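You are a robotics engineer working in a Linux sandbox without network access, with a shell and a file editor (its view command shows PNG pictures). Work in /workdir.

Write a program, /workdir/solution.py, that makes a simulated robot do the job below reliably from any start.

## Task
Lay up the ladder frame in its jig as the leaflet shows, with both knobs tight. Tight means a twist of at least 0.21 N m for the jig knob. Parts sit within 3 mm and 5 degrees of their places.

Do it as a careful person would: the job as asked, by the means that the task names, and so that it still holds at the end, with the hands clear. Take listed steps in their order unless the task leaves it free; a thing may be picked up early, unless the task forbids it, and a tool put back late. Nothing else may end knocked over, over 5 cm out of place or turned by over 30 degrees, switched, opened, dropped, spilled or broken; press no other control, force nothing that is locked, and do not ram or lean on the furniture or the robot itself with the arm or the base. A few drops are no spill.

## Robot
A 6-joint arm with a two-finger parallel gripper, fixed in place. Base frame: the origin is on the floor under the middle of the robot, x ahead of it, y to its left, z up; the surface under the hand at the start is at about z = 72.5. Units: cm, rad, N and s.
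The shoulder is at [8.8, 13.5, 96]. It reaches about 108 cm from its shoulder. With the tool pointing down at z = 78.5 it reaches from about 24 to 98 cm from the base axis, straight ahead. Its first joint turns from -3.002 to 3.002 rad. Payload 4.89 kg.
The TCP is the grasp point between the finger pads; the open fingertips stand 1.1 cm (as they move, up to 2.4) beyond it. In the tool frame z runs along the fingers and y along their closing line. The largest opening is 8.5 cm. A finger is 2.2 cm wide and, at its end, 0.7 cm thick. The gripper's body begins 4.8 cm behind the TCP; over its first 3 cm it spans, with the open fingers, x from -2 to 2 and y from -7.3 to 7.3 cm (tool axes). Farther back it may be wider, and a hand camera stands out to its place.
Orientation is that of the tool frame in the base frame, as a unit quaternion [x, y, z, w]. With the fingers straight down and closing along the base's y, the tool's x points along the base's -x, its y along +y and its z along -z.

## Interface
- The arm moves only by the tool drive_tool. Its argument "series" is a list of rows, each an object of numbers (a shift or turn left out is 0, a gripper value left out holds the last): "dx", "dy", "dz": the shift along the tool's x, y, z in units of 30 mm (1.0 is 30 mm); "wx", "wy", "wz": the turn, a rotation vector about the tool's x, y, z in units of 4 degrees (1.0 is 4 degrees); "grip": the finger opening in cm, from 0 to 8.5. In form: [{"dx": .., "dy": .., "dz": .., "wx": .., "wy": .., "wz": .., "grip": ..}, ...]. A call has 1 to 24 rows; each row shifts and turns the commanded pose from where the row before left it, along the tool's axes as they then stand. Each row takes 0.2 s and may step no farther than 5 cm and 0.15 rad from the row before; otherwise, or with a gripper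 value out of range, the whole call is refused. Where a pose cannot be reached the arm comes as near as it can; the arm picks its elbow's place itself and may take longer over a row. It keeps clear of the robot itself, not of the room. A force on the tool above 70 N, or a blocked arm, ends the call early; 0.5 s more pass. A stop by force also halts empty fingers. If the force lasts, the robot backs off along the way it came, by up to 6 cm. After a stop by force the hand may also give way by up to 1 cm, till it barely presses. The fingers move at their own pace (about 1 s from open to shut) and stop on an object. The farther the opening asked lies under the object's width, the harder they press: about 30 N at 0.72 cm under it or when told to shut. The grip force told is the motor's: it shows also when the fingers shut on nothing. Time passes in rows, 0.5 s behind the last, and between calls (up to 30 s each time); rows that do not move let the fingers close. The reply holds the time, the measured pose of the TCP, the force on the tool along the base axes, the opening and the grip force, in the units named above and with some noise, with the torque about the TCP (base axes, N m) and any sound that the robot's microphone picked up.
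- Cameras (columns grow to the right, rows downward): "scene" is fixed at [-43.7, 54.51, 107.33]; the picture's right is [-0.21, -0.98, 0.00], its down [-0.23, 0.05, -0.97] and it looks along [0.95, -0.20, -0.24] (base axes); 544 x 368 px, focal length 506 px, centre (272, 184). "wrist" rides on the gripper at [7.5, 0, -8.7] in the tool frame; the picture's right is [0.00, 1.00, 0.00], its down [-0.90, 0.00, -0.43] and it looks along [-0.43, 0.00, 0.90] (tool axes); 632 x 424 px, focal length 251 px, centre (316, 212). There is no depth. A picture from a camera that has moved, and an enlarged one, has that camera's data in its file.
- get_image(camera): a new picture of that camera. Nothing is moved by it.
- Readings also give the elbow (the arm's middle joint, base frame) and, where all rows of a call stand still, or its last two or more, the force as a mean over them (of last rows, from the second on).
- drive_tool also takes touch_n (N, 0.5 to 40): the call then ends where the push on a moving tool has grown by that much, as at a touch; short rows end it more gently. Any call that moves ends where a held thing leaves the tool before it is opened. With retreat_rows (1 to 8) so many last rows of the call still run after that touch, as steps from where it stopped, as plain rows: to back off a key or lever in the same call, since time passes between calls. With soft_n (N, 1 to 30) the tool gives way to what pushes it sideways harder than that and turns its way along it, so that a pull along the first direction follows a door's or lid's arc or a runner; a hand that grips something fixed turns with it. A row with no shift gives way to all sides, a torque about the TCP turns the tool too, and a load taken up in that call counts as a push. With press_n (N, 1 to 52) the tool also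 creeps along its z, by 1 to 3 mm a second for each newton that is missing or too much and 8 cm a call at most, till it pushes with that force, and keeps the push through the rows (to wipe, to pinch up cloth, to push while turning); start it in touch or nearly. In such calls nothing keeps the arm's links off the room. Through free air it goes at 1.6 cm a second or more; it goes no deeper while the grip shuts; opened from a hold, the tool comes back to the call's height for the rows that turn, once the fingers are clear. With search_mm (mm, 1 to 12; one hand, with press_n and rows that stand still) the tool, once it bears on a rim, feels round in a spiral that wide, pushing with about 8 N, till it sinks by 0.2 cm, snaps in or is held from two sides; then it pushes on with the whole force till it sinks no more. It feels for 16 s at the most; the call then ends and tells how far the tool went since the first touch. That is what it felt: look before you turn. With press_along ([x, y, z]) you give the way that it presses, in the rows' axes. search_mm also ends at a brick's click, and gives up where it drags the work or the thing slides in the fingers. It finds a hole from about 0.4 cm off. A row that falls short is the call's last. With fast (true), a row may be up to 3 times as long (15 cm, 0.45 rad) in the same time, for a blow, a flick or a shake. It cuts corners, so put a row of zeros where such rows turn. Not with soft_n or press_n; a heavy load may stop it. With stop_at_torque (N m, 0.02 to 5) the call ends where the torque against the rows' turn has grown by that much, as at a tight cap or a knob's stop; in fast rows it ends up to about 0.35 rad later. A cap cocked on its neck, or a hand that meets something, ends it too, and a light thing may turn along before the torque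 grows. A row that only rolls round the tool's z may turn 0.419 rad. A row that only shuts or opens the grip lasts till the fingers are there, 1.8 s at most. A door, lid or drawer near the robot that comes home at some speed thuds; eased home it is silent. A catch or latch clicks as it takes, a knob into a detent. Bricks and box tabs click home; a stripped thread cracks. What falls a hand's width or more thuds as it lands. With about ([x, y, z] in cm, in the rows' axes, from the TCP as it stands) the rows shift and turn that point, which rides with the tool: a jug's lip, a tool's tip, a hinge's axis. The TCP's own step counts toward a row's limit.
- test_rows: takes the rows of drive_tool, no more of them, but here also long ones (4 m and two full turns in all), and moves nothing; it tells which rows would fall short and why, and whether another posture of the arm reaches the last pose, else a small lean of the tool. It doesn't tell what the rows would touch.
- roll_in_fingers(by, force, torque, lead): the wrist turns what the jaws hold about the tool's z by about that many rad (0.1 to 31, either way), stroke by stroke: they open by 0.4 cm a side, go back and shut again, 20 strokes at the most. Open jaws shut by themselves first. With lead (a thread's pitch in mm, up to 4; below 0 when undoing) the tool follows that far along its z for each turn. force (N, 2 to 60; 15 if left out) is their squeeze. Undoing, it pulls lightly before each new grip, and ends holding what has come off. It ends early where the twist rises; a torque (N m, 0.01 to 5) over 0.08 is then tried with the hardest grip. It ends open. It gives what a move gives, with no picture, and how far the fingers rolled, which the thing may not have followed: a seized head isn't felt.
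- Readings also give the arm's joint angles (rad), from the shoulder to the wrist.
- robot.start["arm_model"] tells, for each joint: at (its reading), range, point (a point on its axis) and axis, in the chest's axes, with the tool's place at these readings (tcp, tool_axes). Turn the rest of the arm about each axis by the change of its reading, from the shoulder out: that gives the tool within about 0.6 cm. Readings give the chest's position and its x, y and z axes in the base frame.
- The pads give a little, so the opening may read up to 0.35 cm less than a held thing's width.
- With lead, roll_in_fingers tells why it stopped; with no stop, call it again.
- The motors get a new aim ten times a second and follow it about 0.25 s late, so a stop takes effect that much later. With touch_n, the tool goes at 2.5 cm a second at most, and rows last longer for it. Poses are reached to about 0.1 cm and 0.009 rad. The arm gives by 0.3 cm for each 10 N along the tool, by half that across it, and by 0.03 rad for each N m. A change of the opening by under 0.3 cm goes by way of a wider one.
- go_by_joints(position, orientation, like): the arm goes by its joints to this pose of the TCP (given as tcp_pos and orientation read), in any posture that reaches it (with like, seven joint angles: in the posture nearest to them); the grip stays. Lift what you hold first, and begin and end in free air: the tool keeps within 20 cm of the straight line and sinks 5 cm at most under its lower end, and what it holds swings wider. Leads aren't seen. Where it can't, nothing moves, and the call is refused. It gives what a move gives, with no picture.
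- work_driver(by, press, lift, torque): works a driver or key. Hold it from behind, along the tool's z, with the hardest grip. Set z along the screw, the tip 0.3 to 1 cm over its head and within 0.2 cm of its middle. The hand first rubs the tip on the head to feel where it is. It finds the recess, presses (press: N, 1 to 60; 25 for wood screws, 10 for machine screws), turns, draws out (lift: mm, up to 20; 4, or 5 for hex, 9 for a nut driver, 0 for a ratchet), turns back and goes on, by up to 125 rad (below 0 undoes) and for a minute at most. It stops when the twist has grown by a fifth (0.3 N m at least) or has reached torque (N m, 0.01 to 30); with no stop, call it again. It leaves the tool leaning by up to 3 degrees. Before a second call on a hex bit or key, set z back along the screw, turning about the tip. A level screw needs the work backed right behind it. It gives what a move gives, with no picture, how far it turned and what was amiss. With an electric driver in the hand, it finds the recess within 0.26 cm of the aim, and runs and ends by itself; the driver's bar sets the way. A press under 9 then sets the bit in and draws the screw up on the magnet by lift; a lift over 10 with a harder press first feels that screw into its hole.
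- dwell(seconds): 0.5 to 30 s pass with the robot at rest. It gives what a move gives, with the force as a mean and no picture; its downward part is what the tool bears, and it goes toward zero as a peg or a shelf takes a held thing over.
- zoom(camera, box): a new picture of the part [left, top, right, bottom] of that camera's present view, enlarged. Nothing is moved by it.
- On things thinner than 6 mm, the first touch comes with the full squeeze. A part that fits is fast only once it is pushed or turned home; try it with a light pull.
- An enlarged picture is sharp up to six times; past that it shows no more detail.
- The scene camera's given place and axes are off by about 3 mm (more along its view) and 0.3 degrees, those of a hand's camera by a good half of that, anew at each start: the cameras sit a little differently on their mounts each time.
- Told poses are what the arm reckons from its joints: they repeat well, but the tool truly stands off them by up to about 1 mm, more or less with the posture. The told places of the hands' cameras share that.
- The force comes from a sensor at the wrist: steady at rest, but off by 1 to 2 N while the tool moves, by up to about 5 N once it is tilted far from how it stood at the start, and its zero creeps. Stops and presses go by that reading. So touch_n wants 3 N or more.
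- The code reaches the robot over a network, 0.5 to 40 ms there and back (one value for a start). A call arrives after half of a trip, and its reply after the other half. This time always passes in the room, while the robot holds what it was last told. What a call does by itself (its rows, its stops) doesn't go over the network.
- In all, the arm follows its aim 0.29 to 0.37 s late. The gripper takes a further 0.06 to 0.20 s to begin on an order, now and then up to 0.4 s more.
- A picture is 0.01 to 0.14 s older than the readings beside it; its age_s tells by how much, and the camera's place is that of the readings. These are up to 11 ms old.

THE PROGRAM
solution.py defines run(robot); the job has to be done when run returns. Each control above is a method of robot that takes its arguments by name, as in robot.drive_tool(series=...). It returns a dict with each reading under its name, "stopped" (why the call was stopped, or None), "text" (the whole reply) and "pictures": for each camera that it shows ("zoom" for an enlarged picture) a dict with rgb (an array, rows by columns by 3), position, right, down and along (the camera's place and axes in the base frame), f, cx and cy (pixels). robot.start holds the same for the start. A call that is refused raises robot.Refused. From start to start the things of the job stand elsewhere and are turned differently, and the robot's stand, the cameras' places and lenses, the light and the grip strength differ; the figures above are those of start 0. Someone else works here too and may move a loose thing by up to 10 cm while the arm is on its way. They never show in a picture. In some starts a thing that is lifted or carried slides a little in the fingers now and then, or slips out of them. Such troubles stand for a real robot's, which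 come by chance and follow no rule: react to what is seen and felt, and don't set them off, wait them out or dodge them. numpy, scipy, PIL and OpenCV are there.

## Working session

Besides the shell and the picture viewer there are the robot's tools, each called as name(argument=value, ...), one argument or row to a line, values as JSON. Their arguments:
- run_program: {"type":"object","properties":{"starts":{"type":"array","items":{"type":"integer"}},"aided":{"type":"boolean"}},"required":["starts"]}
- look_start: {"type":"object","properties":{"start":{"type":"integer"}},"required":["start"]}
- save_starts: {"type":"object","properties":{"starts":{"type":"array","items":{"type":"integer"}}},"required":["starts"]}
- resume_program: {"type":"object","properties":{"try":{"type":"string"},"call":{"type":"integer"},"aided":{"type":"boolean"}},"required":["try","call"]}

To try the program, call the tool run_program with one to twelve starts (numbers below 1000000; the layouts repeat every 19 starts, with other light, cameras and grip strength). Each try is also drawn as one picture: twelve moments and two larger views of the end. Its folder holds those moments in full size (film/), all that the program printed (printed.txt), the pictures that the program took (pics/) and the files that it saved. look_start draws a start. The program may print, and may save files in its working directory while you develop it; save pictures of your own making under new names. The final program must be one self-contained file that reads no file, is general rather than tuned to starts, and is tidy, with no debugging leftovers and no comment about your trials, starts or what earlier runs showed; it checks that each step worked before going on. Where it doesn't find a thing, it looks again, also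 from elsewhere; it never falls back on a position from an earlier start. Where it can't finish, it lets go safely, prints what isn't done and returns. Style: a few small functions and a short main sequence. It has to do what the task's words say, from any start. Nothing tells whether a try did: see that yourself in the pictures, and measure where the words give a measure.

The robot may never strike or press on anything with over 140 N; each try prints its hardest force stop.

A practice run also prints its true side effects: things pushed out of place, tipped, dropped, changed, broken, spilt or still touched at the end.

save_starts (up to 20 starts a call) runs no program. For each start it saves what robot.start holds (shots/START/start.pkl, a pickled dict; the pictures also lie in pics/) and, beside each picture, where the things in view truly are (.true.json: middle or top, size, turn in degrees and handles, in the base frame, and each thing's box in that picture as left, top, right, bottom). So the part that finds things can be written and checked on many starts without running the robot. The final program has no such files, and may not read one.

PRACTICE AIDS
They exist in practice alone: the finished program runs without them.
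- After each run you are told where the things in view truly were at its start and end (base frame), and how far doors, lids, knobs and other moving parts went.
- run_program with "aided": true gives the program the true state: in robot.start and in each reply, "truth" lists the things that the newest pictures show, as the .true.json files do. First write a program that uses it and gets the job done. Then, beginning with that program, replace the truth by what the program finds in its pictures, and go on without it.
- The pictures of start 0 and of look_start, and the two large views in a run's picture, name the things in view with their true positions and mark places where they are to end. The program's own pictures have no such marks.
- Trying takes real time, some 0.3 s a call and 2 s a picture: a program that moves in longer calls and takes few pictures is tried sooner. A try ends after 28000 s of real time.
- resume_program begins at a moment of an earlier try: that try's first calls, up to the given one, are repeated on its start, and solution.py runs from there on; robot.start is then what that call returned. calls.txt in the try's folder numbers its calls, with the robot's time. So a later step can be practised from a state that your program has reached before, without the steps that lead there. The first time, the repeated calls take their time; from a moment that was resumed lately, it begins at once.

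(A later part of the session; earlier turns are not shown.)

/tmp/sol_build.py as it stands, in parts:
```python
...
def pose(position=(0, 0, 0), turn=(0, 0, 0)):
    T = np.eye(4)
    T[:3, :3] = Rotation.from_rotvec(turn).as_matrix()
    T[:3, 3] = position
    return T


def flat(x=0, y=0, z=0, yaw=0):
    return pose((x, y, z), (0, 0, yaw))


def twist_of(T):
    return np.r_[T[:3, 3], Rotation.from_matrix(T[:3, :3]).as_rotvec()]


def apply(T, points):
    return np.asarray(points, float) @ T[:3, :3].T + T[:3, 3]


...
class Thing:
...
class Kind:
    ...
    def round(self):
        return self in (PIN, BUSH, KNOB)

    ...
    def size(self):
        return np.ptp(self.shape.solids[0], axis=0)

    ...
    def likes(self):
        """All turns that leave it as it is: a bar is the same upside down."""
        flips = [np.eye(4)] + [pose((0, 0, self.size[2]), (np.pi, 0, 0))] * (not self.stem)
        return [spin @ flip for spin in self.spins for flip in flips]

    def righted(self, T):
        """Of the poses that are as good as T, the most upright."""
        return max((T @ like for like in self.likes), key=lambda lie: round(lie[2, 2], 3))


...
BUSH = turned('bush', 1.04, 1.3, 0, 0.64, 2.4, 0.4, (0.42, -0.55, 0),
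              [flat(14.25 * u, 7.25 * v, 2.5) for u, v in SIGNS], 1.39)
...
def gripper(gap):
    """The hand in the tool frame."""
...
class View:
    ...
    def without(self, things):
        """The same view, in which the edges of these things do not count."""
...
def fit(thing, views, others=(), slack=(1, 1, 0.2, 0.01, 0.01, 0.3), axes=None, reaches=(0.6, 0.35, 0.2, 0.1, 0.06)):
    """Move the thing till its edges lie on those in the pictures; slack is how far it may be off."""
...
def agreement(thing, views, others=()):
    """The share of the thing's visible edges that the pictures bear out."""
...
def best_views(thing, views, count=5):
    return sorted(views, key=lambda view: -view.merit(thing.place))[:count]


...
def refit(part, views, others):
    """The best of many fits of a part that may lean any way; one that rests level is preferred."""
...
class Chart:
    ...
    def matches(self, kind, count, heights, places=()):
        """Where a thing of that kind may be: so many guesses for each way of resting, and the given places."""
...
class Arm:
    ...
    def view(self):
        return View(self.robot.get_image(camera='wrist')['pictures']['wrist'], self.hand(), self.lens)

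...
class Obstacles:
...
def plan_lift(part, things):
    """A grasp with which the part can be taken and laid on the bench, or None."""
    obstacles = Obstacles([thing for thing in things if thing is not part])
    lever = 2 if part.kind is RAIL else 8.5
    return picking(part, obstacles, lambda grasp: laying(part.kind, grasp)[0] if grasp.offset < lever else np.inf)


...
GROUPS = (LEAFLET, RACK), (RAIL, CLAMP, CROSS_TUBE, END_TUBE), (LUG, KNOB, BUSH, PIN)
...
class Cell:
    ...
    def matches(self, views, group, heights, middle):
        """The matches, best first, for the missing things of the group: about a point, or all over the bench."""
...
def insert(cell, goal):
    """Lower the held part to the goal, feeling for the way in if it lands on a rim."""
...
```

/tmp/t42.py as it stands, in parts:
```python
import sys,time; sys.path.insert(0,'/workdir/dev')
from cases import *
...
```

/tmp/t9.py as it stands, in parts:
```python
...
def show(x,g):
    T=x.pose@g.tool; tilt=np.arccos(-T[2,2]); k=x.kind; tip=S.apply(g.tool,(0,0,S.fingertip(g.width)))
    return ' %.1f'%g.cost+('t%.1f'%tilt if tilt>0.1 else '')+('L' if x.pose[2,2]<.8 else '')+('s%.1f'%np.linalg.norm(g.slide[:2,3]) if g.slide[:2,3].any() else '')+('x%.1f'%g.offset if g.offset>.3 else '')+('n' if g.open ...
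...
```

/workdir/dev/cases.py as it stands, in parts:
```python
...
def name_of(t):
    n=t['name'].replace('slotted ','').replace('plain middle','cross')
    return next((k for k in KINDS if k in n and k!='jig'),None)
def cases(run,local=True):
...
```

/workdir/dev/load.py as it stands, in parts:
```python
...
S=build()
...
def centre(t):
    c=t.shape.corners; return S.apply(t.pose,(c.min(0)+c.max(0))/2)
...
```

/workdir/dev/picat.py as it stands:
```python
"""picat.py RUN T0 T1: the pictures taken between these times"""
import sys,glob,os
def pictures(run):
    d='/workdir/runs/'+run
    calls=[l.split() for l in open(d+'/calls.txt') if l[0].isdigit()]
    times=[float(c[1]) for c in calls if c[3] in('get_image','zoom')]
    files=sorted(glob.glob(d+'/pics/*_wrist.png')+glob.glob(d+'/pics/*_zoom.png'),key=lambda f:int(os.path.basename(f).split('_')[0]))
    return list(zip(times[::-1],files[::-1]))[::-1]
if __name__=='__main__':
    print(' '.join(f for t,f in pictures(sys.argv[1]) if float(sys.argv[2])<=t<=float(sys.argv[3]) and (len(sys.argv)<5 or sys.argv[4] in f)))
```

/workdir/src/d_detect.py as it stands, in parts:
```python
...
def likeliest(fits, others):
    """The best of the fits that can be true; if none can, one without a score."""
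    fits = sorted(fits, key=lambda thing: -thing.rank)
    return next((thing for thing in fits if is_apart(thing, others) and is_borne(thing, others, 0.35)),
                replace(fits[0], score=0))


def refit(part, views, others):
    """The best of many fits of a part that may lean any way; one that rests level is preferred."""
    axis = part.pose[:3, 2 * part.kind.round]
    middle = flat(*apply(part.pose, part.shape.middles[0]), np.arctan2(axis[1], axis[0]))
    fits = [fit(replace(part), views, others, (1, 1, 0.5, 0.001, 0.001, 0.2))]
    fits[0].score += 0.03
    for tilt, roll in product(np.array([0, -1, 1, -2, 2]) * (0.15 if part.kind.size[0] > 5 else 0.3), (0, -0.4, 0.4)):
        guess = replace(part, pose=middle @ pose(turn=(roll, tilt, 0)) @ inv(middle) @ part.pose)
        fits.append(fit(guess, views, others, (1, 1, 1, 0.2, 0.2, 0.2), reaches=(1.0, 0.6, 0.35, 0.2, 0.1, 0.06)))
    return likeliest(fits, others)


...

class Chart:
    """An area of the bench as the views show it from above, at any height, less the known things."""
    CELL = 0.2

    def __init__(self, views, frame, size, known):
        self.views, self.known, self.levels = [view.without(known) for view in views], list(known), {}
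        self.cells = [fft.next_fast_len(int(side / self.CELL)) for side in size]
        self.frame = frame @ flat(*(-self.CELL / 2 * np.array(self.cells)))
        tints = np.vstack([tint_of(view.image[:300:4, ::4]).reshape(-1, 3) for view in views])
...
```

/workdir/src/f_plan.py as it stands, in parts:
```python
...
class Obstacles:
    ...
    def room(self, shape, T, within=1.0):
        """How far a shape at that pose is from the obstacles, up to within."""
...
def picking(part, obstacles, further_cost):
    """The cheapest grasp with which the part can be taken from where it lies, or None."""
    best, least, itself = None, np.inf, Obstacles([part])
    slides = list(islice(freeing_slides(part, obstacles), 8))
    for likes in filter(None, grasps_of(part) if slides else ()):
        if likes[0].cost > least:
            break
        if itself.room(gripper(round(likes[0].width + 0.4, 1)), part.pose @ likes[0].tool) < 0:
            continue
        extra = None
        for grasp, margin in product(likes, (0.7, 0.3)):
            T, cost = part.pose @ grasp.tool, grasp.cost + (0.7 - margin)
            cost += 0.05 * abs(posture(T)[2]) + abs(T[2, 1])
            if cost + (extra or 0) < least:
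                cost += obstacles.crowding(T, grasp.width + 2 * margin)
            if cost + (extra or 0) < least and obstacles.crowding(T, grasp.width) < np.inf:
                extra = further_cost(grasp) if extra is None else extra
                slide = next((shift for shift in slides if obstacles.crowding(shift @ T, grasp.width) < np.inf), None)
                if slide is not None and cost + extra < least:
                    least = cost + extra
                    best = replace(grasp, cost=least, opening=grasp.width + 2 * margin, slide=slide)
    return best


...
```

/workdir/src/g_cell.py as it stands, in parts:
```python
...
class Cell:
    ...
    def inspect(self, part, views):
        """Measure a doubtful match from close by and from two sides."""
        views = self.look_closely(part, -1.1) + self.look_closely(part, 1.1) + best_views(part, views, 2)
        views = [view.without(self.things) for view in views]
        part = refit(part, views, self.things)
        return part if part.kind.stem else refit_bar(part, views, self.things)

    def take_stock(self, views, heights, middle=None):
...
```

View /tmp/m.png

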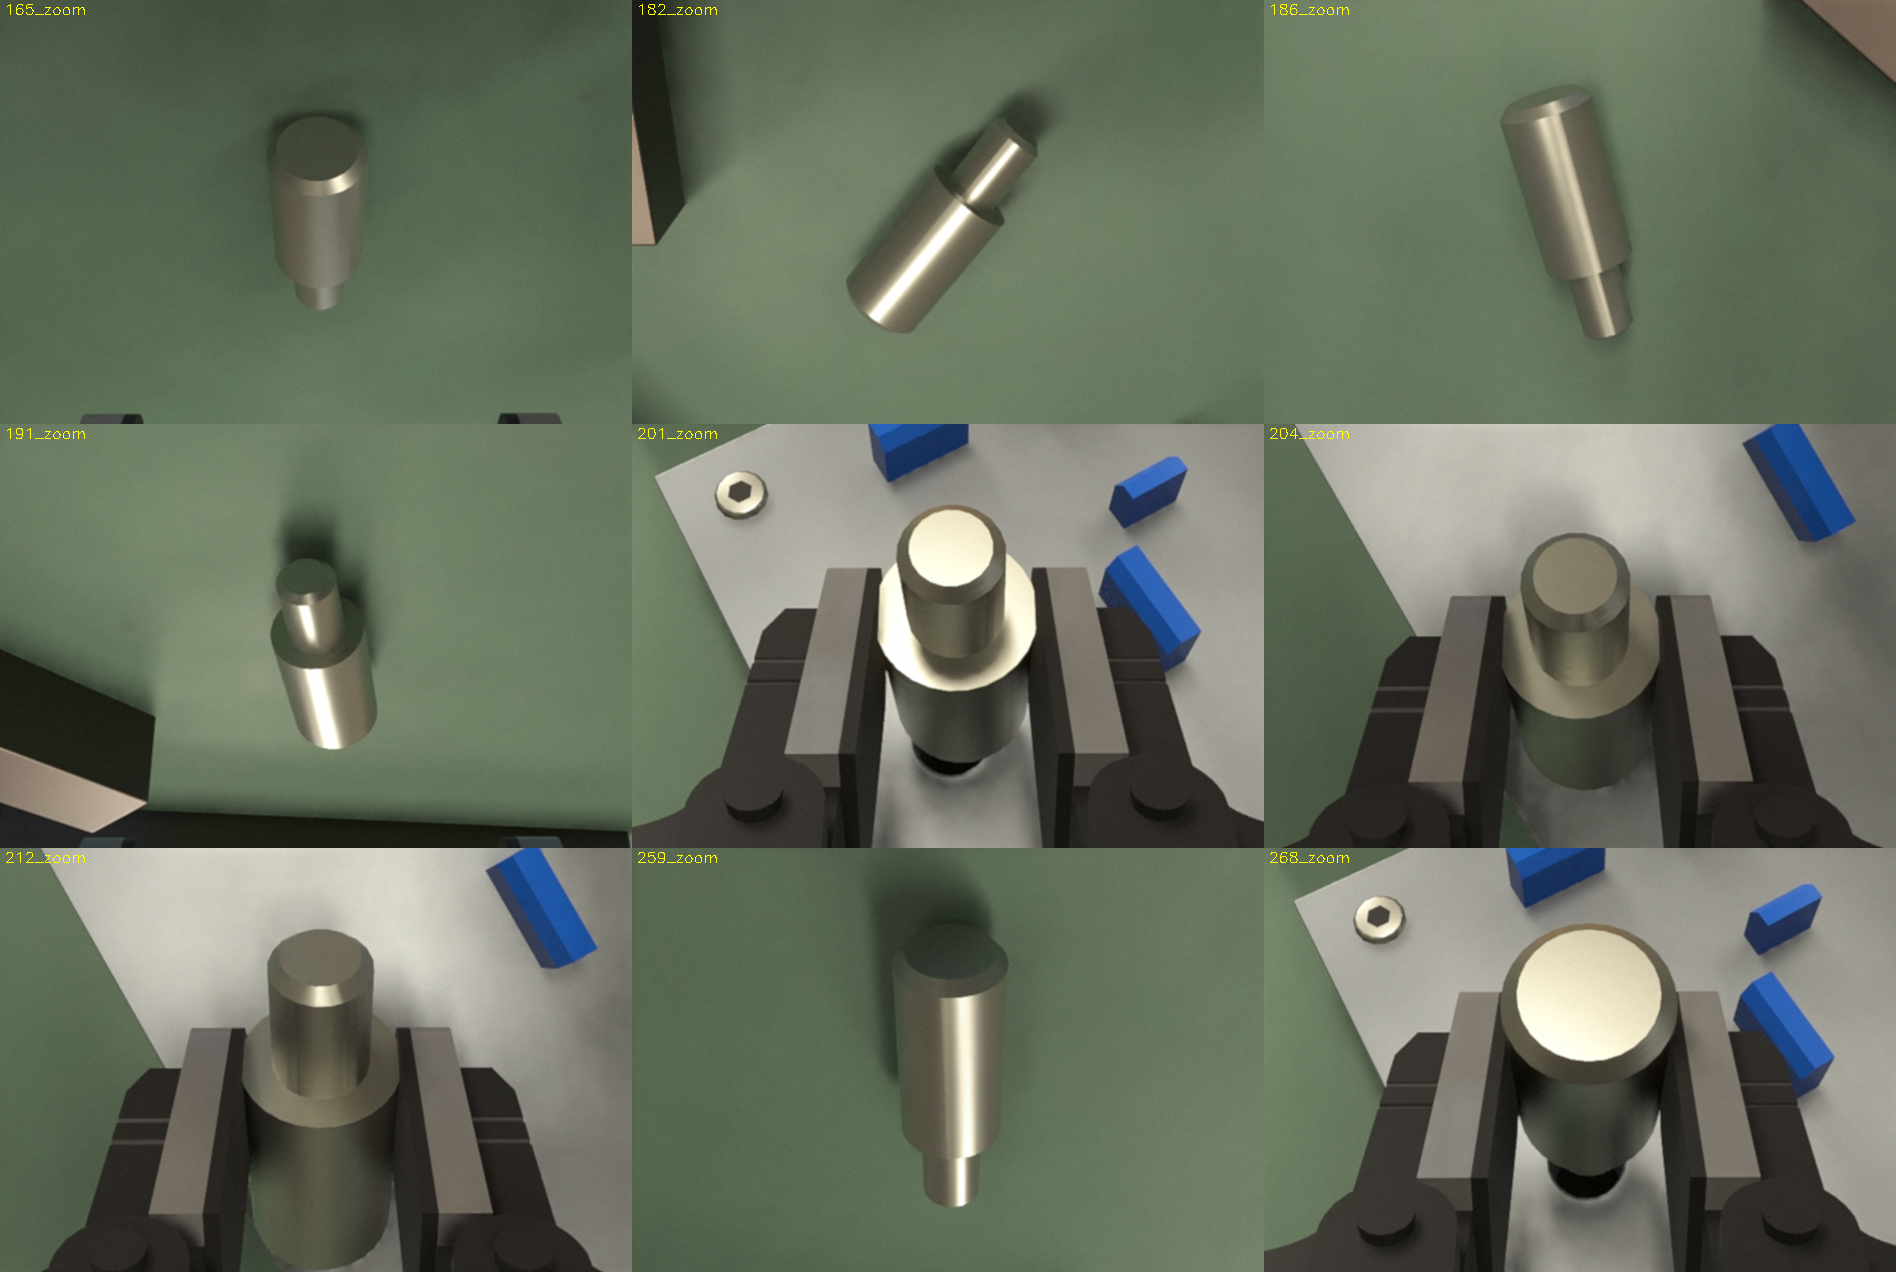

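```bash
cd /workdir; cat > /tmp/t52.py <<'E'
import sys,time; sys.path.insert(0,'/tmp'); sys.path.insert(0,'/workdir/dev')
from t42 import *
from dataclasses import replace
run='023_start118'
for c in cases(run):
    if not 300<c.t<310: continue
    cell=c.cell; V=[view(f,c.lens) for f in c.files]
    ms=cell.matches(V,S.GROUPS[2],S.LEDGES,cell.spot)
    for m in ms[:6]: print(m.kind.name,round(m.score,2),S.twist_of(np.linalg.inv(cell.jig.pose)@m.pose))
    close=[view(p,c.lens) for t,p in c.later[:4]]; print([v.name for v in close])
    for m in ms[:3]:
        views=[v.without(cell.things) for v in close+S.best_views(m,V,2)]
        mid=S.flat(*centre(m))
        for turn in 0,np.pi:
            g=replace(m,pose=mid@S.flat(yaw=turn)@np.linalg.inv(mid)@m.pose)
            r=S.refit(g,views,cell.things); print(turn,r.score,S.twist_of(np.linalg.inv(cell.jig.pose)@r.pose),[round(S.agreement(r,[v],cell.things),2) for v in views])
E
python /tmp/t52.py
```

```text
pin 0.6 [-41.265   0.54   -2.563   2.164   0.121  -2.166]
pin 0.58 [-42.992  -0.105  -2.562  -0.096   1.569   0.097]
pin 0.39 [-39.484   0.423  -2.564   2.09    0.26   -2.091]
pin 0.37 [-39.856   1.874  -2.563   2.081   0.274  -2.083]
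pin 0.32 [-29.172  -7.674   0.422  -1.233   1.193   1.235]
pin 0.32 [-29.159  -8.885   0.421  -1.219   1.203   1.22 ]
['181_wrist.png', '182_zoom.png', '185_wrist.png', '186_zoom.png']
0 0.5716567574183524 [-41.261   0.576  -2.501   2.16    0.128  -2.162] [0.57, 0.46, 0.52, 0.39, 0.64, 0.56]
3.141592653589793 0.6875656883482054 [-43.093   0.255  -2.495  -0.198   1.562   0.199] [0.65, 0.64, 0.62, 0.6, 0.65, 0.64]
0 0.551215780006828 [-42.971  -0.258  -2.34   -0.133   1.567   0.134] [0.56, 0.46, 0.51, 0.36, 0.51, 0.61]
3.141592653589793 0.5007411438290038 [-41.233   0.003  -2.649   2.142   0.164  -2.143] [0.5, 0.34, 0.46, 0.32, 0.5, 0.61]
0 0.37143024879525866 [-39.472   0.397  -2.414   2.095   0.251  -2.096] [0.37, 0.27, 0.32, 0.23, 0.35, 0.43]
3.141592653589793 0.37897861083361184 [-41.127   0.074  -2.619  -0.146   1.567   0.147] [0.37, 0.3, 0.31, 0.26, 0.37, 0.38]
```

```bash
cd /workdir; cp -r src /tmp/src_before; python - <<'E'
s=open('src/d_detect.py').read()
old=s[s.index('def refit(part'):s.index('class Chart')]
new='''def varied(part, frame, turn, shift=(0, 0, 0)):
    """A copy of the part, turned about the frame's origin and shifted along its axes."""
    return replace(part, pose=frame @ pose(shift, turn) @ inv(frame) @ part.pose)


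def refit(part, views, others):
    """The best of many fits of a part that may lean any way; one that rests level is preferred."""
    axis = part.pose[:3, 2 * part.kind.round]
    middle = flat(*apply(part.pose, part.shape.middles[0]), np.arctan2(axis[1], axis[0]))
    step = 0.15 if part.kind.size[0] > 5 else 0.3
    fits = [fit(varied(part, middle, (0, 0, yaw * step)), views, others, (1, 1, 0.5, 0.001, 0.001, 0.2))
            for yaw in (0, -0.5, 0.5)]
    for level in fits:
        level.score += 0.03
    fits += [fit(varied(part, middle, (roll, tilt * step, 0)), views, others, (1, 1, 1, 0.2, 0.2, 0.2),
                 reaches=(1.0, 0.6, 0.35, 0.2, 0.1, 0.06)) for tilt, roll in product(range(-2, 3), (0, -0.4, 0.4))]
    return likeliest(fits, others)


def refit_stemmed(part, views, others):
    """A lying part shows much the same outline end for end: try both ways."""
    middle = pose(apply(part.pose, (0, 0, (part.kind.size[2] - part.kind.stem) / 2)))
    return likeliest([refit(varied(part, middle, (0, 0, yaw)), views, others) for yaw in (0, np.pi)], others)


def refit_bar(bar, views, others):
    """A bar's long edges tell neither how far along it lies nor which side is up: try the choices."""
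    bar = refit(bar, views, others)
    guesses = [varied(bar, bar.pose @ pose(bar.shape.middles[0]), roll, (shift, 0, 0))
               for shift, roll in product(np.arange(-4, 5) / 2, [(0, 0, 0), *bar.kind.tumbles])]
    return likeliest([fit(replace(bar, pose=bar.kind.righted(guess.pose)), views, others, (0.5, 0.5, 0.3, 0.03, 0.03, 0.03))
                      for guess in guesses], others)


'''
open('src/d_detect.py','w').write(s.replace(old,new))
s=open('src/g_cell.py').read()
old='''        part = refit(part, views, self.things)
        return part if part.kind.stem else refit_bar(part, views, self.things)
'''
new='''        return (refit_stemmed if part.kind.stem else refit_bar)(part, views, self.things)
'''
assert old in s
open('src/g_cell.py','w').write(s.replace(old,new))
s=open('src/f_plan.py').read()
old='''        if itself.room(gripper(round(likes[0].width + 0.4, 1)), part.pose @ likes[0].tool) < 0:
            continue
        extra = None
        for grasp, margin in product(likes, (0.7, 0.3)):
            T, cost = part.pose @ grasp.tool, grasp.cost + (0.7 - margin)
'''
new='''        play, extra = itself.room(gripper(round(likes[0].width + 0.4, 1)), part.pose @ likes[0].tool), None
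        for grasp, margin in product(likes, (0.7, 0.3)) if play > 0 else ():
            T, cost = part.pose @ grasp.tool, grasp.cost + (0.7 - margin) + 10 * max(0, 0.18 - play)
'''
assert old in s
open('src/f_plan.py','w').write(s.replace(old,new))
E
cat /tmp/t41.py; cat /tmp/t9.py; grep -c "close" runs/0{17,18,19,20,21,22,23}*/log.txt
```

```text
"""bar inspections offline"""
import sys,time; sys.path.insert(0,'/workdir/dev')
from cases import *
os.chdir('/tmp')
for run in sys.argv[1:]:
    log=open('/workdir/runs/%s/log.txt'%run).read().split('\n')
    for c in cases(run):
        new=[n for n in c.new if name_of(n) in('rail','end tube','cross tube','clamp')]
        nxt=[l for i,l in enumerate(log[:-1]) if ' match ' in l and abs(float(l.split()[0])-c.t)<1 and 'close' in log[i+1]]
        if not new or not nxt: continue
        V=[view(f,c.lens) for f in c.files]; cell=c.cell
        m=cell.matches(V,S.GROUPS[1],S.LEDGES,cell.spot)[0]
        W=[view(p,c.lens) for t,p in c.later[:4]]+S.best_views(m,V,2); W=[v.without(cell.things) for v in W]
        t=time.time(); a=S.refit(m,W,cell.things); t1=time.time(); b=S.refit_bar(a,W,cell.things)
        print(run,c.t,name_of(new[0]),'tilt',new[0]['tilt'])
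        for x in m,a,b: print('   %.2f'%x.score,centre(x)-new[0]['centre'],'tilt %.0f'%np.degrees(np.arccos(min(1,x.pose[2,2]))))
        print('   %.1f %.1f s'%(t1-t,time.time()-t1),flush=True)
import sys,time,pickle; sys.path.insert(0,'/workdir/dev')
from load import *
def show(x,g):
    T=x.pose@g.tool; tilt=np.arccos(-T[2,2]); k=x.kind; tip=S.apply(g.tool,(0,0,S.fingertip(g.width)))
    return ' %.1f'%g.cost+('t%.1f'%tilt if tilt>0.1 else '')+('L' if x.pose[2,2]<.8 else '')+('s%.1f'%np.linalg.norm(g.slide[:2,3]) if g.slide[:2,3].any() else '')+('x%.1f'%g.offset if g.offset>.3 else '')+('n' if g.opening-g.width<1 else '')+('w%.1f'%g.width if abs(g.width-k.size[1])>.1 else '')+'z%.1f'%tip[2]
if __name__=='__main__':
  for s in map(int,sys.argv[1:]):
    th=layout(s); J=th[0].pose; done=[]; line=''; t=time.time()
    for x in th[1:]:
        if x.kind is S.KNOB: x.pose[2,3]=S.BENCH+.4
    lugs=[x for x in th if x.kind is S.LUG]; rack=[x for x in th if x.kind is S.RACK][0]
    for x,u in zip(lugs,(7,11.5)): x.pose=rack.pose@S.flat(u,0,3,S.ACROSS)
    for k in S.PARTS:
        line+=' |'+k.name[:2]
        for seat in k.seats:
          for _ in range(3):
            parts=[x for x in th if x.kind is k and x not in done]
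            for x in parts:
                g=S.plan_transfer(x,J@seat,th)
                if g: break
            if g: line+=show(x,g); break
            x=parts[0]; g=S.plan_lift(x,th); line+=' ['; m=x
            if not g:
                for m in sorted([y for y in th if y.kind in S.PARTS and y not in done and y is not x and y.gap_to(x)<3],key=x.gap_to):
                    if S.plan_lift(x,[y for y in th if y is not m]):
                        g=S.plan_lift(m,th)
                        if g: break
            if not g: line+='STUCK]'; break
            line+=m.kind.name+show(m,g); m.pose=S.parking(m,g,th[0],th); line+='->%s]'%S.apply(np.linalg.inv(J),m.place)[:2].round(0)
          x.pose=J@seat; done.append(x)
    print(s,'%.0fs'%(time.time()-t),line,flush=True)
runs/017_start1/log.txt:4
runs/017_start2/log.txt:2
runs/017_start3/log.txt:4
runs/017_start5/log.txt:4
runs/018_start1/log.txt:108
runs/018_start11/log.txt:41
runs/018_start2/log.txt:19
runs/019_start11/log.txt:173
runs/019_start14/log.txt:2
runs/019_start2/log.txt:0
runs/020_start11/log.txt:0
runs/020_start13/log.txt:0
runs/020_start7/log.txt:1
runs/020_start8/log.txt:3
runs/021_start14/log.txt:1
runs/021_start15/log.txt:2
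runs/021_start16/log.txt:3
runs/022_start16/log.txt:13
runs/023_start109/log.txt:0
runs/023_start110/log.txt:1
runs/023_start111/log.txt:0
runs/023_start112/log.txt:1
runs/023_start113/log.txt:0
runs/023_start114/log.txt:2
runs/023_start118/log.txt:5
runs/023_start120/log.txt:2
runs/023_start123/log.txt:4
runs/023_start124/log.txt:0
```

```bash
cd /workdir; cat > /tmp/t53.py <<'E'
"""inspections of stemmed parts, old against new"""
import sys,time; sys.path.insert(0,'/workdir/dev')
from cases import *
os.chdir('/tmp')
for run in sys.argv[1:]:
    log=open('/workdir/runs/%s/log.txt'%run).read().split('\n')
    n=0
    for c in cases(run):
        nxt=[(l,log[i+1]) for i,l in enumerate(log[:-1]) if ' match ' in l and abs(float(l.split()[0])-c.t)<1 and 'close' in log[i+1]]
        if not nxt or nxt[0][0].split()[2] not in ('pin','bush','lug','knob'): continue
        n+=1
        if n>6: break
        V=[view(f,c.lens) for f in c.files]; cell=c.cell
        m=cell.matches(V,S.GROUPS[2],S.LEDGES,cell.spot)[0]
        W=[view(p,c.lens) for t,p in c.later[:4]]+S.best_views(m,V,2); W=[v.without(cell.things) for v in W]
        t=time.time(); b=S.refit_stemmed(m,W,cell.things)
        new=[x for x in c.new if name_of(x)==m.kind.name]
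        print(run,c.t,m.kind.name,'| old',nxt[0][1][12:70],'| new %.2f'%b.score,S.twist_of(np.linalg.inv(cell.jig.pose)@b.pose).round(2),b.pose[2,:3].round(2),'| truth',(centre(b)-new[0]['centre']).round(2) if new else '', new[0]['tilt'] if new else '','%.1fs'%(time.time()-t),flush=True)
E
export OMP_NUM_THREADS=1 OPENBLAS_NUM_THREADS=1
(python /tmp/t53.py 017_start1 017_start2 017_start3 017_start5 018_start2 019_start14 020_start8 021_start14 021_start15 021_start16 022_start16 023_start110 023_start112 023_start114 023_start118 023_start120 > /tmp/a.txt 2>&1 &
python /tmp/t9.py $(seq 0 18) > /tmp/b.txt 2>&1; wait); cat /tmp/a.txt; cat /tmp/b.txt
```

```text
018_start2 117.2 pin | old  0.76 [  3.94 -14.2   -2.55  -2.16   0.13   2.16] [-1.  0. | new 0.76 [  3.94 -14.2   -2.55  -2.16   0.13   2.16] [-1.  0.  0.] | truth [-0.05  0.08 -0.02] 90 3.9s
018_start2 311.3 pin | old  0.34 [ 3.68 -9.75  3.42 -0.12  2.97 -0.31] [-0.15 -0.21 - | new 0.83 [  4.27 -10.38   1.9    0.     0.    -3.08] [ 0. -0.  1.] | truth [-0.06  0.04  0.03] 0 3.3s
018_start2 443.5 pin | old  0.51 [-12.17  23.94  -2.47  -2.16   0.13   2.16] [-1.  0. | new 0.51 [-12.17  23.94  -2.47  -2.16   0.13   2.16] [-1.  0.  0.] | truth [12.06 36.63 -5.24] 0 3.5s
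018_start2 624.7 pin | old  0.5 [-12.03  26.12  -2.52  -2.11   0.22   2.11] [-1. -0.  | new 0.50 [-12.03  26.12  -2.52  -2.11   0.22   2.11] [-1. -0.  0.] | truth [ 9.16 38.31 -3.59] 90 3.3s
018_start2 669.3 pin | old  0.49 [-12.41  26.18  -2.63   1.51  -0.42  -2.48] [-0.83   | new 0.49 [-12.41  26.18  -2.63   1.51  -0.42  -2.48] [-0.83  0.35  0.43] | truth [ 8.94 38.53 -3.31] 90 3.5s
018_start2 704.6 pin | old  0.33 [ 5.96 31.24 -2.41 -2.2   0.05  2.2 ] [-1. -0. -0.] | new 0.35 [ 5.8  31.28 -2.43  2.15  0.15 -2.15] [-1.  0.  0.] | truth [25.18 29.13 -3.5 ] 90 3.3s
020_start8 258.2 pin | old  0.61 [-37.66 -13.11  -2.52   1.79   0.69  -1.78] [-1.     | new 0.61 [-37.66 -13.11  -2.52   1.79   0.69  -1.78] [-1.    0.01 -0.  ] | truth   3.7s
022_start16 891.2 bush | old  0.72 [-18.67 -12.75  -2.66  -2.01   0.     2.41] [-0.98   | new 0.72 [-18.67 -12.75  -2.66  -2.01   0.     2.41] [-0.98  0.    0.18] | truth [ 0.11 -0.02 -0.12] 82 3.6s
022_start16 987.0 bush | old  0.81 [ 19.69 -14.13  -2.68  -1.46   0.78   1.75] [-0.98   | new 0.81 [ 19.69 -14.13  -2.68  -1.46   0.78   1.75] [-0.98  0.    0.18] | truth [-0.07 -0.1  -0.13] 82 3.7s
022_start16 1072.3 bush | old  0.7 [13.53 -8.49  3.45  0.29  1.37 -0.35] [-0.98  0.    0 | new 0.70 [13.53 -8.49  3.45  0.29  1.37 -0.35] [-0.98 -0.    0.18] | truth [-0.01 -0.02 -0.1 ] 82 3.9s
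022_start16 1163.3 bush | old  0.74 [14.73  5.96  4.75 -0.    0.   -0.07] [-0.  0.  1.] | new 0.75 [14.73  5.96  4.76  0.    0.    2.95] [ 0. -0.  1.] | truth [-0.04 -0.07 -0.24] 0 3.5s
022_start16 1226.7 lug | old  0.74 [ 6.66  3.84  1.44  0.72 -1.33 -2.39] [-0.28  0.85   | new 0.74 [ 6.66  3.84  1.44  0.72 -1.33 -2.39] [-0.28  0.85  0.44] | truth [ 0.03 -0.09 -0.08] 66 4.8s
022_start16 1297.7 lug | old  0.55 [27.72  8.43  2.26 -0.02  0.43  0.42] [-0.41  0.07   | new 0.79 [28.02  8.53  1.42 -0.31  1.55  0.31] [-1.  0. -0.] | truth [-0.05 -0.06 -0.12] 90 4.2s
023_start114 533.9 bush | old  0.8 [-20.91 -10.56  -2.58   0.05   1.39  -0.06] [-0.98  0 | new 0.80 [-20.91 -10.56  -2.58   0.05   1.39  -0.06] [-0.98  0.    0.18] | truth   3.6s
023_start114 584.8 bush | old  0.8 [-20.91 -10.55  -2.6    0.05   1.39  -0.06] [-0.98 -0 | new 0.80 [-20.91 -10.55  -2.6    0.05   1.39  -0.06] [-0.98 -0.    0.18] | truth   3.2s
023_start118 307.0 pin | old  0.57 [-41.26   0.58  -2.5    2.16   0.13  -2.16] [-1.  0. | new 0.69 [-43.09   0.26  -2.49  -0.2    1.56   0.2 ] [-1. -0.  0.] | truth   3.1s
023_start118 474.7 pin | old  0.68 [-47.51  -3.41  -2.58  -1.93   0.51   1.93] [-1.  0. | new 0.68 [-47.51  -3.41  -2.58  -1.93   0.51   1.93] [-1.  0. -0.] | truth   3.0s
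023_start120 485.0 bush | old  0.79 [39.87 -5.46 -2.59  0.09  1.39 -0.11] [-0.98  0.     | new 0.79 [39.87 -5.46 -2.59  0.09  1.39 -0.11] [-0.98  0.    0.18] | truth   2.8s
/tmp/t9.py:4: RuntimeWarning: invalid value encountered in arccos
  T=x.pose@g.tool; tilt=np.arccos(-T[2,2]); k=x.kind; tip=S.apply(g.tool,(0,0,S.fingertip(g.width)))
0 33s  |pi 0.1z1.9 0.1z1.9 0.0z1.9 0.1z1.9 |ra 0.3z1.4 0.3z1.4 |en 0.1z0.6 0.2z0.6 |cr 0.2z0.6 |bu 0.2z0.3 0.2z0.3 0.6t0.3z0.6 [bush 3.9Lx0.4z-0.6->[-27. -12.]] 1.3t0.5Lx0.3z1.4 |lu 0.1z2.0 0.1z2.0 |cl 2.2t0.3x1.9z1.0 2.3t0.2s2.0x1.6nz0.4 |kn 0.2z0.3 [knob 0.2t0.2z-0.0->[-27.  12.]] 0.2z0.2
1 5s  |pi 0.1z1.9 0.1z1.9 0.0z1.9 0.1z1.9 |ra 0.3z1.4 0.3z1.4 |en 0.1z0.6 0.1z0.6 |cr 0.1z0.6 |bu 0.2z0.3 0.3z0.3 0.2z0.3 0.2z0.3 |lu 0.1z2.0 0.1z2.0 |cl 0.3z0.2 0.3z0.2 |kn 0.2z0.3 0.2z0.3
2 5s  |pi 0.1z1.9 0.1z1.9 0.1z1.9 0.1z1.9 |ra 0.3z1.4 0.3z1.4 |en 0.1z0.6 0.1z0.6 |cr 0.1z0.6 |bu 0.2z0.3 0.2z0.3 0.4t0.2z0.4 0.3z0.3 |lu 0.1z2.0 0.1z2.0 |cl 0.6z0.6 0.2z0.2 |kn 0.2z0.3 0.2z0.3
3 21s  |pi 0.1z1.9 0.1z1.9 0.1z1.9 0.0z1.9 |ra 0.3z1.4 0.3z1.4 |en 0.2z0.6 0.1z0.6 |cr 0.1z0.6 |bu 0.2z0.3 0.2z0.3 0.2z0.3 0.3z0.3 |lu 0.1z2.0 0.1z2.0 |cl 0.3z0.2 [clamp 3.0x8.4z0.2->[-30.  -6.]] 0.2z0.2 |kn 0.2z0.3 [knob 0.7t0.6z0.4->[-27.   0.]] 0.1z0.2
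4 43s  |pi 0.1z1.9 0.1z1.9 0.0z1.9 [pin 4.2Lx1.3z0.1->[-48.  -3.]] 1.4t0.6Lz1.3 |ra 0.3z1.4 0.3z1.4 |en 0.1z0.6 0.2z0.6 |cr 0.1z0.6 |bu 0.2z0.3 0.8z0.3 0.2z0.3 0.2z0.3 |lu 0.1z2.0 0.1z2.0 |cl 0.3z0.2 0.9z0.6 |kn 0.2z0.3 0.2z0.3
5 14s  |pi 0.1z1.9 0.1z1.9 0.1z1.9 0.1z1.9 |ra 0.4z1.4 0.8nz1.4 |en 0.1z0.6 0.2z0.6 |cr 0.1z0.6 |bu 0.4z0.3 0.2z0.3 0.2z0.3 0.9t0.5z0.7 |lu 0.1z2.0 0.1z2.0 |cl 0.8t0.2z0.4 2.1t0.3x1.8nz0.5 |kn 0.1z0.3 [knob 0.2t0.2z-0.0->[-27.   0.]] 0.1z0.2
6 20s  |pi 0.1z1.9 0.1z1.9 0.1z1.9 0.1z1.9 |ra 0.3z1.4 0.3z1.4 |en 0.1z0.6 0.1z0.6 |cr 0.1z0.6 |bu 1.0z0.2 0.2z0.3 0.2z0.3 0.3z0.3 |lu 0.1z2.0 0.1z2.0 |cl 0.7z0.6 [clamp 2.5s1.2x6.0nz0.2->[-30.  -6.]] 0.2z0.2 |kn 0.2z0.3 0.2z0.3
7 12s  |pi 0.1z1.9 0.1z1.9 0.1z1.9 0.1z1.9 |ra 0.3z1.4 0.3z1.4 |en 0.2z0.6 0.2z0.6 |cr 0.1z0.6 |bu 0.2z0.3 0.5z0.3 0.2z0.3 0.3z0.3 |lu 0.1z2.0 0.1z2.0 |cl 0.7z0.6 2.4t0.3x0.4nz1.0 |kn 0.1z0.3 [knob 0.4t0.3z0.1->[-27.   0.]] 0.1z0.2
8 46s  |pi 0.1z1.9 0.1z1.9 0.0z1.9 [pin 6.7Lw5.4z0.9->[-39. -12.]] 1.4t0.6Lz1.3 |ra 0.3z1.4 0.3z1.4 |en 0.3t0.2z0.8 0.2z1.0 |cr 0.2z0.6 |bu 1.1t0.1z0.4 0.3z0.3 0.2z0.3 0.3z0.3 |lu 0.1z2.0 0.1z2.0 |cl 0.3z0.2 0.3z0.2 |kn [knob 0.2t0.2z-0.0->[-27.  -6.]] 0.2z0.2 [knob 0.6t0.4z0.3->[-27.  -6.]] 0.2z0.2
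9 25s  |pi 0.1z1.9 0.1z1.9 0.1z1.9 0.1z1.9 |ra 0.3z1.4 0.4z1.4 |en 0.1z0.6 0.2z0.6 |cr 0.3t0.2z1.2 |bu 0.2z0.3 0.2z0.3 0.2z0.3 [clamp 0.7x1.5z0.2->[-36.  -6.]] 1.5t0.5Ls0.6x0.3z1.4 |lu 0.1z2.0 0.1z2.0 |cl 0.7z0.6 0.3z0.2 |kn 0.2z0.3 0.2z0.3
10 14s  |pi 0.1z1.9 0.1z1.9 0.1z1.9 0.1z1.9 |ra 0.3z1.4 0.3z1.4 |en 0.1z0.6 0.2z0.6 |cr 0.1z0.6 |bu 0.2z0.3 0.2z0.3 0.2z0.3 0.3z0.3 |lu 0.1z2.0 0.1z2.0 |cl 0.9z0.6 [clamp 2.4x8.4z0.3->[-30.  -6.]] 0.2z0.2 |kn 0.2z0.3 [knob 0.4t0.3z0.1->[-27.   0.]] 0.2z0.2
11 4s  |pi 0.1z1.9 0.1z1.9 0.1z1.9 0.1z1.9 |ra 0.3z1.4 0.3z1.4 |en 0.1z0.6 0.3t0.2z0.8 |cr 0.1z0.6 |bu 0.2z0.3 0.2z0.3 0.2z0.3 0.3z0.3 |lu 0.1z2.0 0.1z2.0 |cl 0.7x1.4z0.2 0.3z0.2 |kn 0.2z0.3 0.2z0.3
12 5s  |pi 0.1z1.9 0.1z1.9 0.1z2.3 0.3t0.3z1.8 |ra 0.3z1.4 0.3z1.4 |en 0.1z0.6 0.1z0.6 |cr 0.1z0.6 |bu 0.2z0.3 0.2z0.3 0.2z0.3 0.5t0.1z0.4 |lu 0.1z2.0 0.1z2.0 |cl 0.9z0.6 0.7z0.6 |kn 0.2z0.3 0.2z0.3
13 10s  |pi 0.1z1.9 0.1z1.9 0.1z1.9 0.2t0.1z1.6 |ra 0.3z1.4 0.3z1.4 |en 0.3t0.2z0.8 0.2z0.6 |cr 0.2z0.6 |bu 0.4t0.2z0.4 0.2z0.3 0.4t0.2z0.4 0.9t0.5z0.7 |lu 0.1z2.0 0.3t0.2z2.2 |cl 0.9z0.6 0.7z0.6 |kn 0.1z0.3 [knob 0.6t0.4z0.3->[-27.  -6.]] 0.1z0.2
14 8s  |pi 0.1z1.9 0.1z1.9 0.1z1.9 0.1z1.9 |ra 0.3z1.4 0.3z1.4 |en 0.1z0.6 0.2z0.6 |cr 0.1z0.6 |bu 0.2z0.3 0.2z0.3 0.2z0.3 0.3z0.3 |lu 0.1z2.0 0.1z2.0 |cl 0.3z0.2 0.3s2.0z0.2 |kn 0.1z0.3 [knob 0.2t0.1z-0.0->[ 39. -12.]] 0.1z0.2
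15 6s  |pi 0.1z1.9 0.1z1.9 0.1z1.9 0.1z1.9 |ra 0.4z1.4 0.7z1.4 |en 0.1z0.6 0.2z0.6 |cr 0.1z0.6 |bu 0.2z0.3 0.2z0.3 0.2z0.3 1.8t0.5Lz0.6 |lu 0.1z2.0 0.1z2.0 |cl 0.3z0.2 0.9z0.6 |kn 0.2z0.3 0.2z0.3
16 17s  |pi 0.1z1.9 0.1z1.9 0.1z1.9 0.1z1.9 |ra 0.3z1.4 0.5z1.4 |en 0.1z0.6 0.2z0.6 |cr 0.3z0.6 |bu 0.2z0.3 0.2z0.3 0.2z0.3 1.1t0.1z0.4 |lu 0.1z2.0 0.1z2.0 |cl 0.7z0.6 0.7z0.2 |kn 0.1z0.3 [knob 0.2t0.1z-0.0->[-27.   0.]] 0.1z0.2
17 9s  |pi 0.1z1.9 0.1z1.9 0.1z1.9 0.3t0.2z1.2 |ra 0.3z1.4 0.3z1.4 |en 0.1z0.6 0.1z0.6 |cr 0.1z0.6 |bu 0.2z0.3 0.4t0.2z0.4 0.6t0.3z0.6 1.7t0.9z1.1 |lu 0.1z2.0 0.1z2.0 |cl 1.5nz0.6 0.7z0.6 |kn 0.2z0.3 0.2z0.3
18 8s  |pi 0.1z1.9 0.0z1.9 0.1z1.9 0.1z1.9 |ra 0.3z1.4 0.3z1.4 |en 0.1z0.6 0.1z0.6 |cr 0.1z0.6 |bu 0.2z0.3 0.2z0.3 0.2z0.3 1.1t0.6z0.9 |lu 0.1z2.0 0.1z2.0 |cl 0.7z0.6 0.3z0.2 |kn 0.2z0.3 [knob 0.6t0.5z0.3->[-27.   0.]] 0.1z0.2
```

```bash
cd /workdir; grep -h "seen pin" runs/020_start8/log.txt | cut -c1-150; grep -h "seen bush" runs/023_start114/log.txt | head -4| cut -c1-150; cat > /tmp/t54.py <<'E'
import sys,time; sys.path.insert(0,'/tmp'); sys.path.insert(0,'/workdir/dev')
from t42 import *
from t9 import show
for c in cases('023_start114'):
    if c.t>540: break
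    cell=c.cell
    b=S.Thing(S.BUSH.shape,cell.jig.pose@S.pose((-20.91,-10.56,-2.58),(0.05,1.39,-0.06)),S.BUSH,1)
    g=S.plan_lift(b,cell.things+[b]); print(show(b,g),S.twist_of(np.linalg.inv(cell.jig.pose)@b.pose@g.tool), S.Obstacles([b]).room(S.gripper(round(g.width+.4,1)),b.pose@g.tool))
E
python /tmp/t54.py; cat dev/make.sh; cat dev/*drop* | head -60
```

```text
  96 seen pin 0.78 [-0.    0.    0.    0.    0.   -0.01] grasp 0.06 2.0 [ -1.63 -19.72   2.48   1.94  -2.47   0.  ]
 129 seen pin 0.79 [ 0.01 -0.02  0.    0.   -0.    0.02] grasp 0.05 2.0 [  8.73 -19.02   3.71   1.47  -2.77   0.  ]
 167 seen pin 0.75 [ 0.02 -0.01  0.   -0.    0.   -0.  ] grasp 0.04 2.0 [ 22.35 -22.51   2.48   1.21  -2.9    0.  ]
 211 seen pin 0.72 [-0.    0.16 -0.03  0.04  0.    0.  ] grasp 5.38 5.4 [20.49  2.21 -1.36 -0.19 -3.14 -0.  ]
 247 seen pin 0.24 [ 0.01  0.03 -0.42 -0.1   0.03 -0.  ] grasp 1.37 2.0 [-40.89 -13.89  -0.7   -0.98   2.38   0.31]
 282 seen pin 0.61 [-0.   -0.2   0.02 -0.08  0.   -0.  ] grasp 1.36 2.0 [-39.62 -14.92  -0.68  -0.94   2.39   0.29]
 366 seen bush 0.78 [-0.05 -0.02 -0.    0.   -0.    0.01] grasp 0.24 2.08 [17.27 18.04  1.48  1.57 -2.72  0.  ]
 404 seen bush 0.81 [-0.04 -0.01 -0.    0.   -0.   -0.  ] grasp 0.18 2.08 [30.98 21.49  1.48  1.22 -2.9   0.  ]
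 445 seen bush 0.83 [-0.12 -0.11 -0.    0.   -0.    0.  ] grasp 0.58 2.08 [43.7  22.01  1.7  -1.1   2.64  0.17]
 485 seen bush 0.77 [ 0.01 -0.02  0.07 -0.01  0.    0.  ] grasp 1.53 2.08 [ 19.93 -15.17  -0.44   0.14   2.69  -0.03]
 3.7Lz0.1 [-20.67  -10.578  -0.699  -0.113  -3.139  -0.001] 0.21000006528545612
#!/bin/sh
# dev build keeps the DEV lines; "final" strips them; "drop SEED KINDS" adds deliberate drops
cd /workdir
if [ "$1" = final ]; then cat src/[a-y]_*.py | grep -v '# DEV$' | sed 's/^          cell.explore()/        cell.explore()/' | cat -s | python -c "
import sys,re
s=sys.stdin.read(); s=re.sub(r'\n\n(?=(def |class |@|# ---))',r'\n\n\n',s); s=re.sub(r'(# -{20,}.*)\n\n\n',r'\1\n\n',s); sys.stdout.write(s)" > solution.py
elif [ "$1" = drop ]; then (cat src/[a-y]_*.py dev/x_dev.py; echo "SEED = $2; DROP_KINDS = '$3'.split(',')"; cat dev/x_drop.py) > solution.py
else cat src/[a-y]_*.py dev/x_dev.py > solution.py; fi
python -c "import ast;ast.parse(open('solution.py').read())" && wc -l solution.py


DROPS = {}
RNG = np.random.default_rng(SEED)
_travel, _move = Cell.travel, Arm.move
def travel(self, goal):
    part = self.held
    key = len(self.seated) + 100 * len(STOCK)
    if part is None or DROPS.get(key, 0) >= 1 or part.kind.name not in DROP_KINDS or not lies_on_jig(replace(part, pose=goal @ self.grip), self.jig):
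        return _travel(self, goal)
    DROPS[key] = DROPS.get(key, 0) + 1
    def move(*goals, step=4.0):
        arm = self.arm
        del arm.move
        poses = [arm.aim]
        for g in goals: poses += way(poses[-1], g, step)
        poses = poses[1:]
        safe = [i for i, T in enumerate(poses) if apply(inv(self.jig.pose), T[:3, 3])[1] > -17]
        k = int(RNG.choice(safe[len(safe) // 3:]))
        if k > 20:
            arm.follow(poses[:k - 20]); poses = poses[k - 20:]; k = 20
        rows = []
        for before, after in zip([arm.aim, *poses], poses[:k + 3]):
            rows.append(dict(zip(('dx', 'dy', 'dz', 'wx', 'wy', 'wz'), (twist_of(inv(before) @ after) / np.repeat((3, np.radians(4)), 3)).tolist())))
        rows[k]['grip'] = min(8.5, arm.gap + 2.5)
        arm.note(arm.robot.drive_tool(series=rows))
        log(self, 'DROPPED', part.kind.name, twist_of(inv(self.jig.pose) @ poses[k] @ self.grip))
        arm.reply['stopped'] = 'left the tool'
        raise Trouble('dropped on purpose')
    self.arm.move = move
    _travel(self, goal)
Cell.travel = travel
_next = seat_next_part
def seat_next_part(cell):
    try:
        _next(cell)
    except Trouble as trouble:
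        log(cell, 'GAVE UP', trouble); print('GAVE UP', trouble)
        kind, seat = cell.empty_seats()[0]
        if kind not in (PIN, BUSH, LUG): raise
        STOCK.remove(kind); kind.seats = [s for s in kind.seats if s is not seat]
        DROPS.clear()
```

```bash
cd /workdir; sh dev/make.sh drop 5 "pin,rail"
```

```text
1545 solution.py
```

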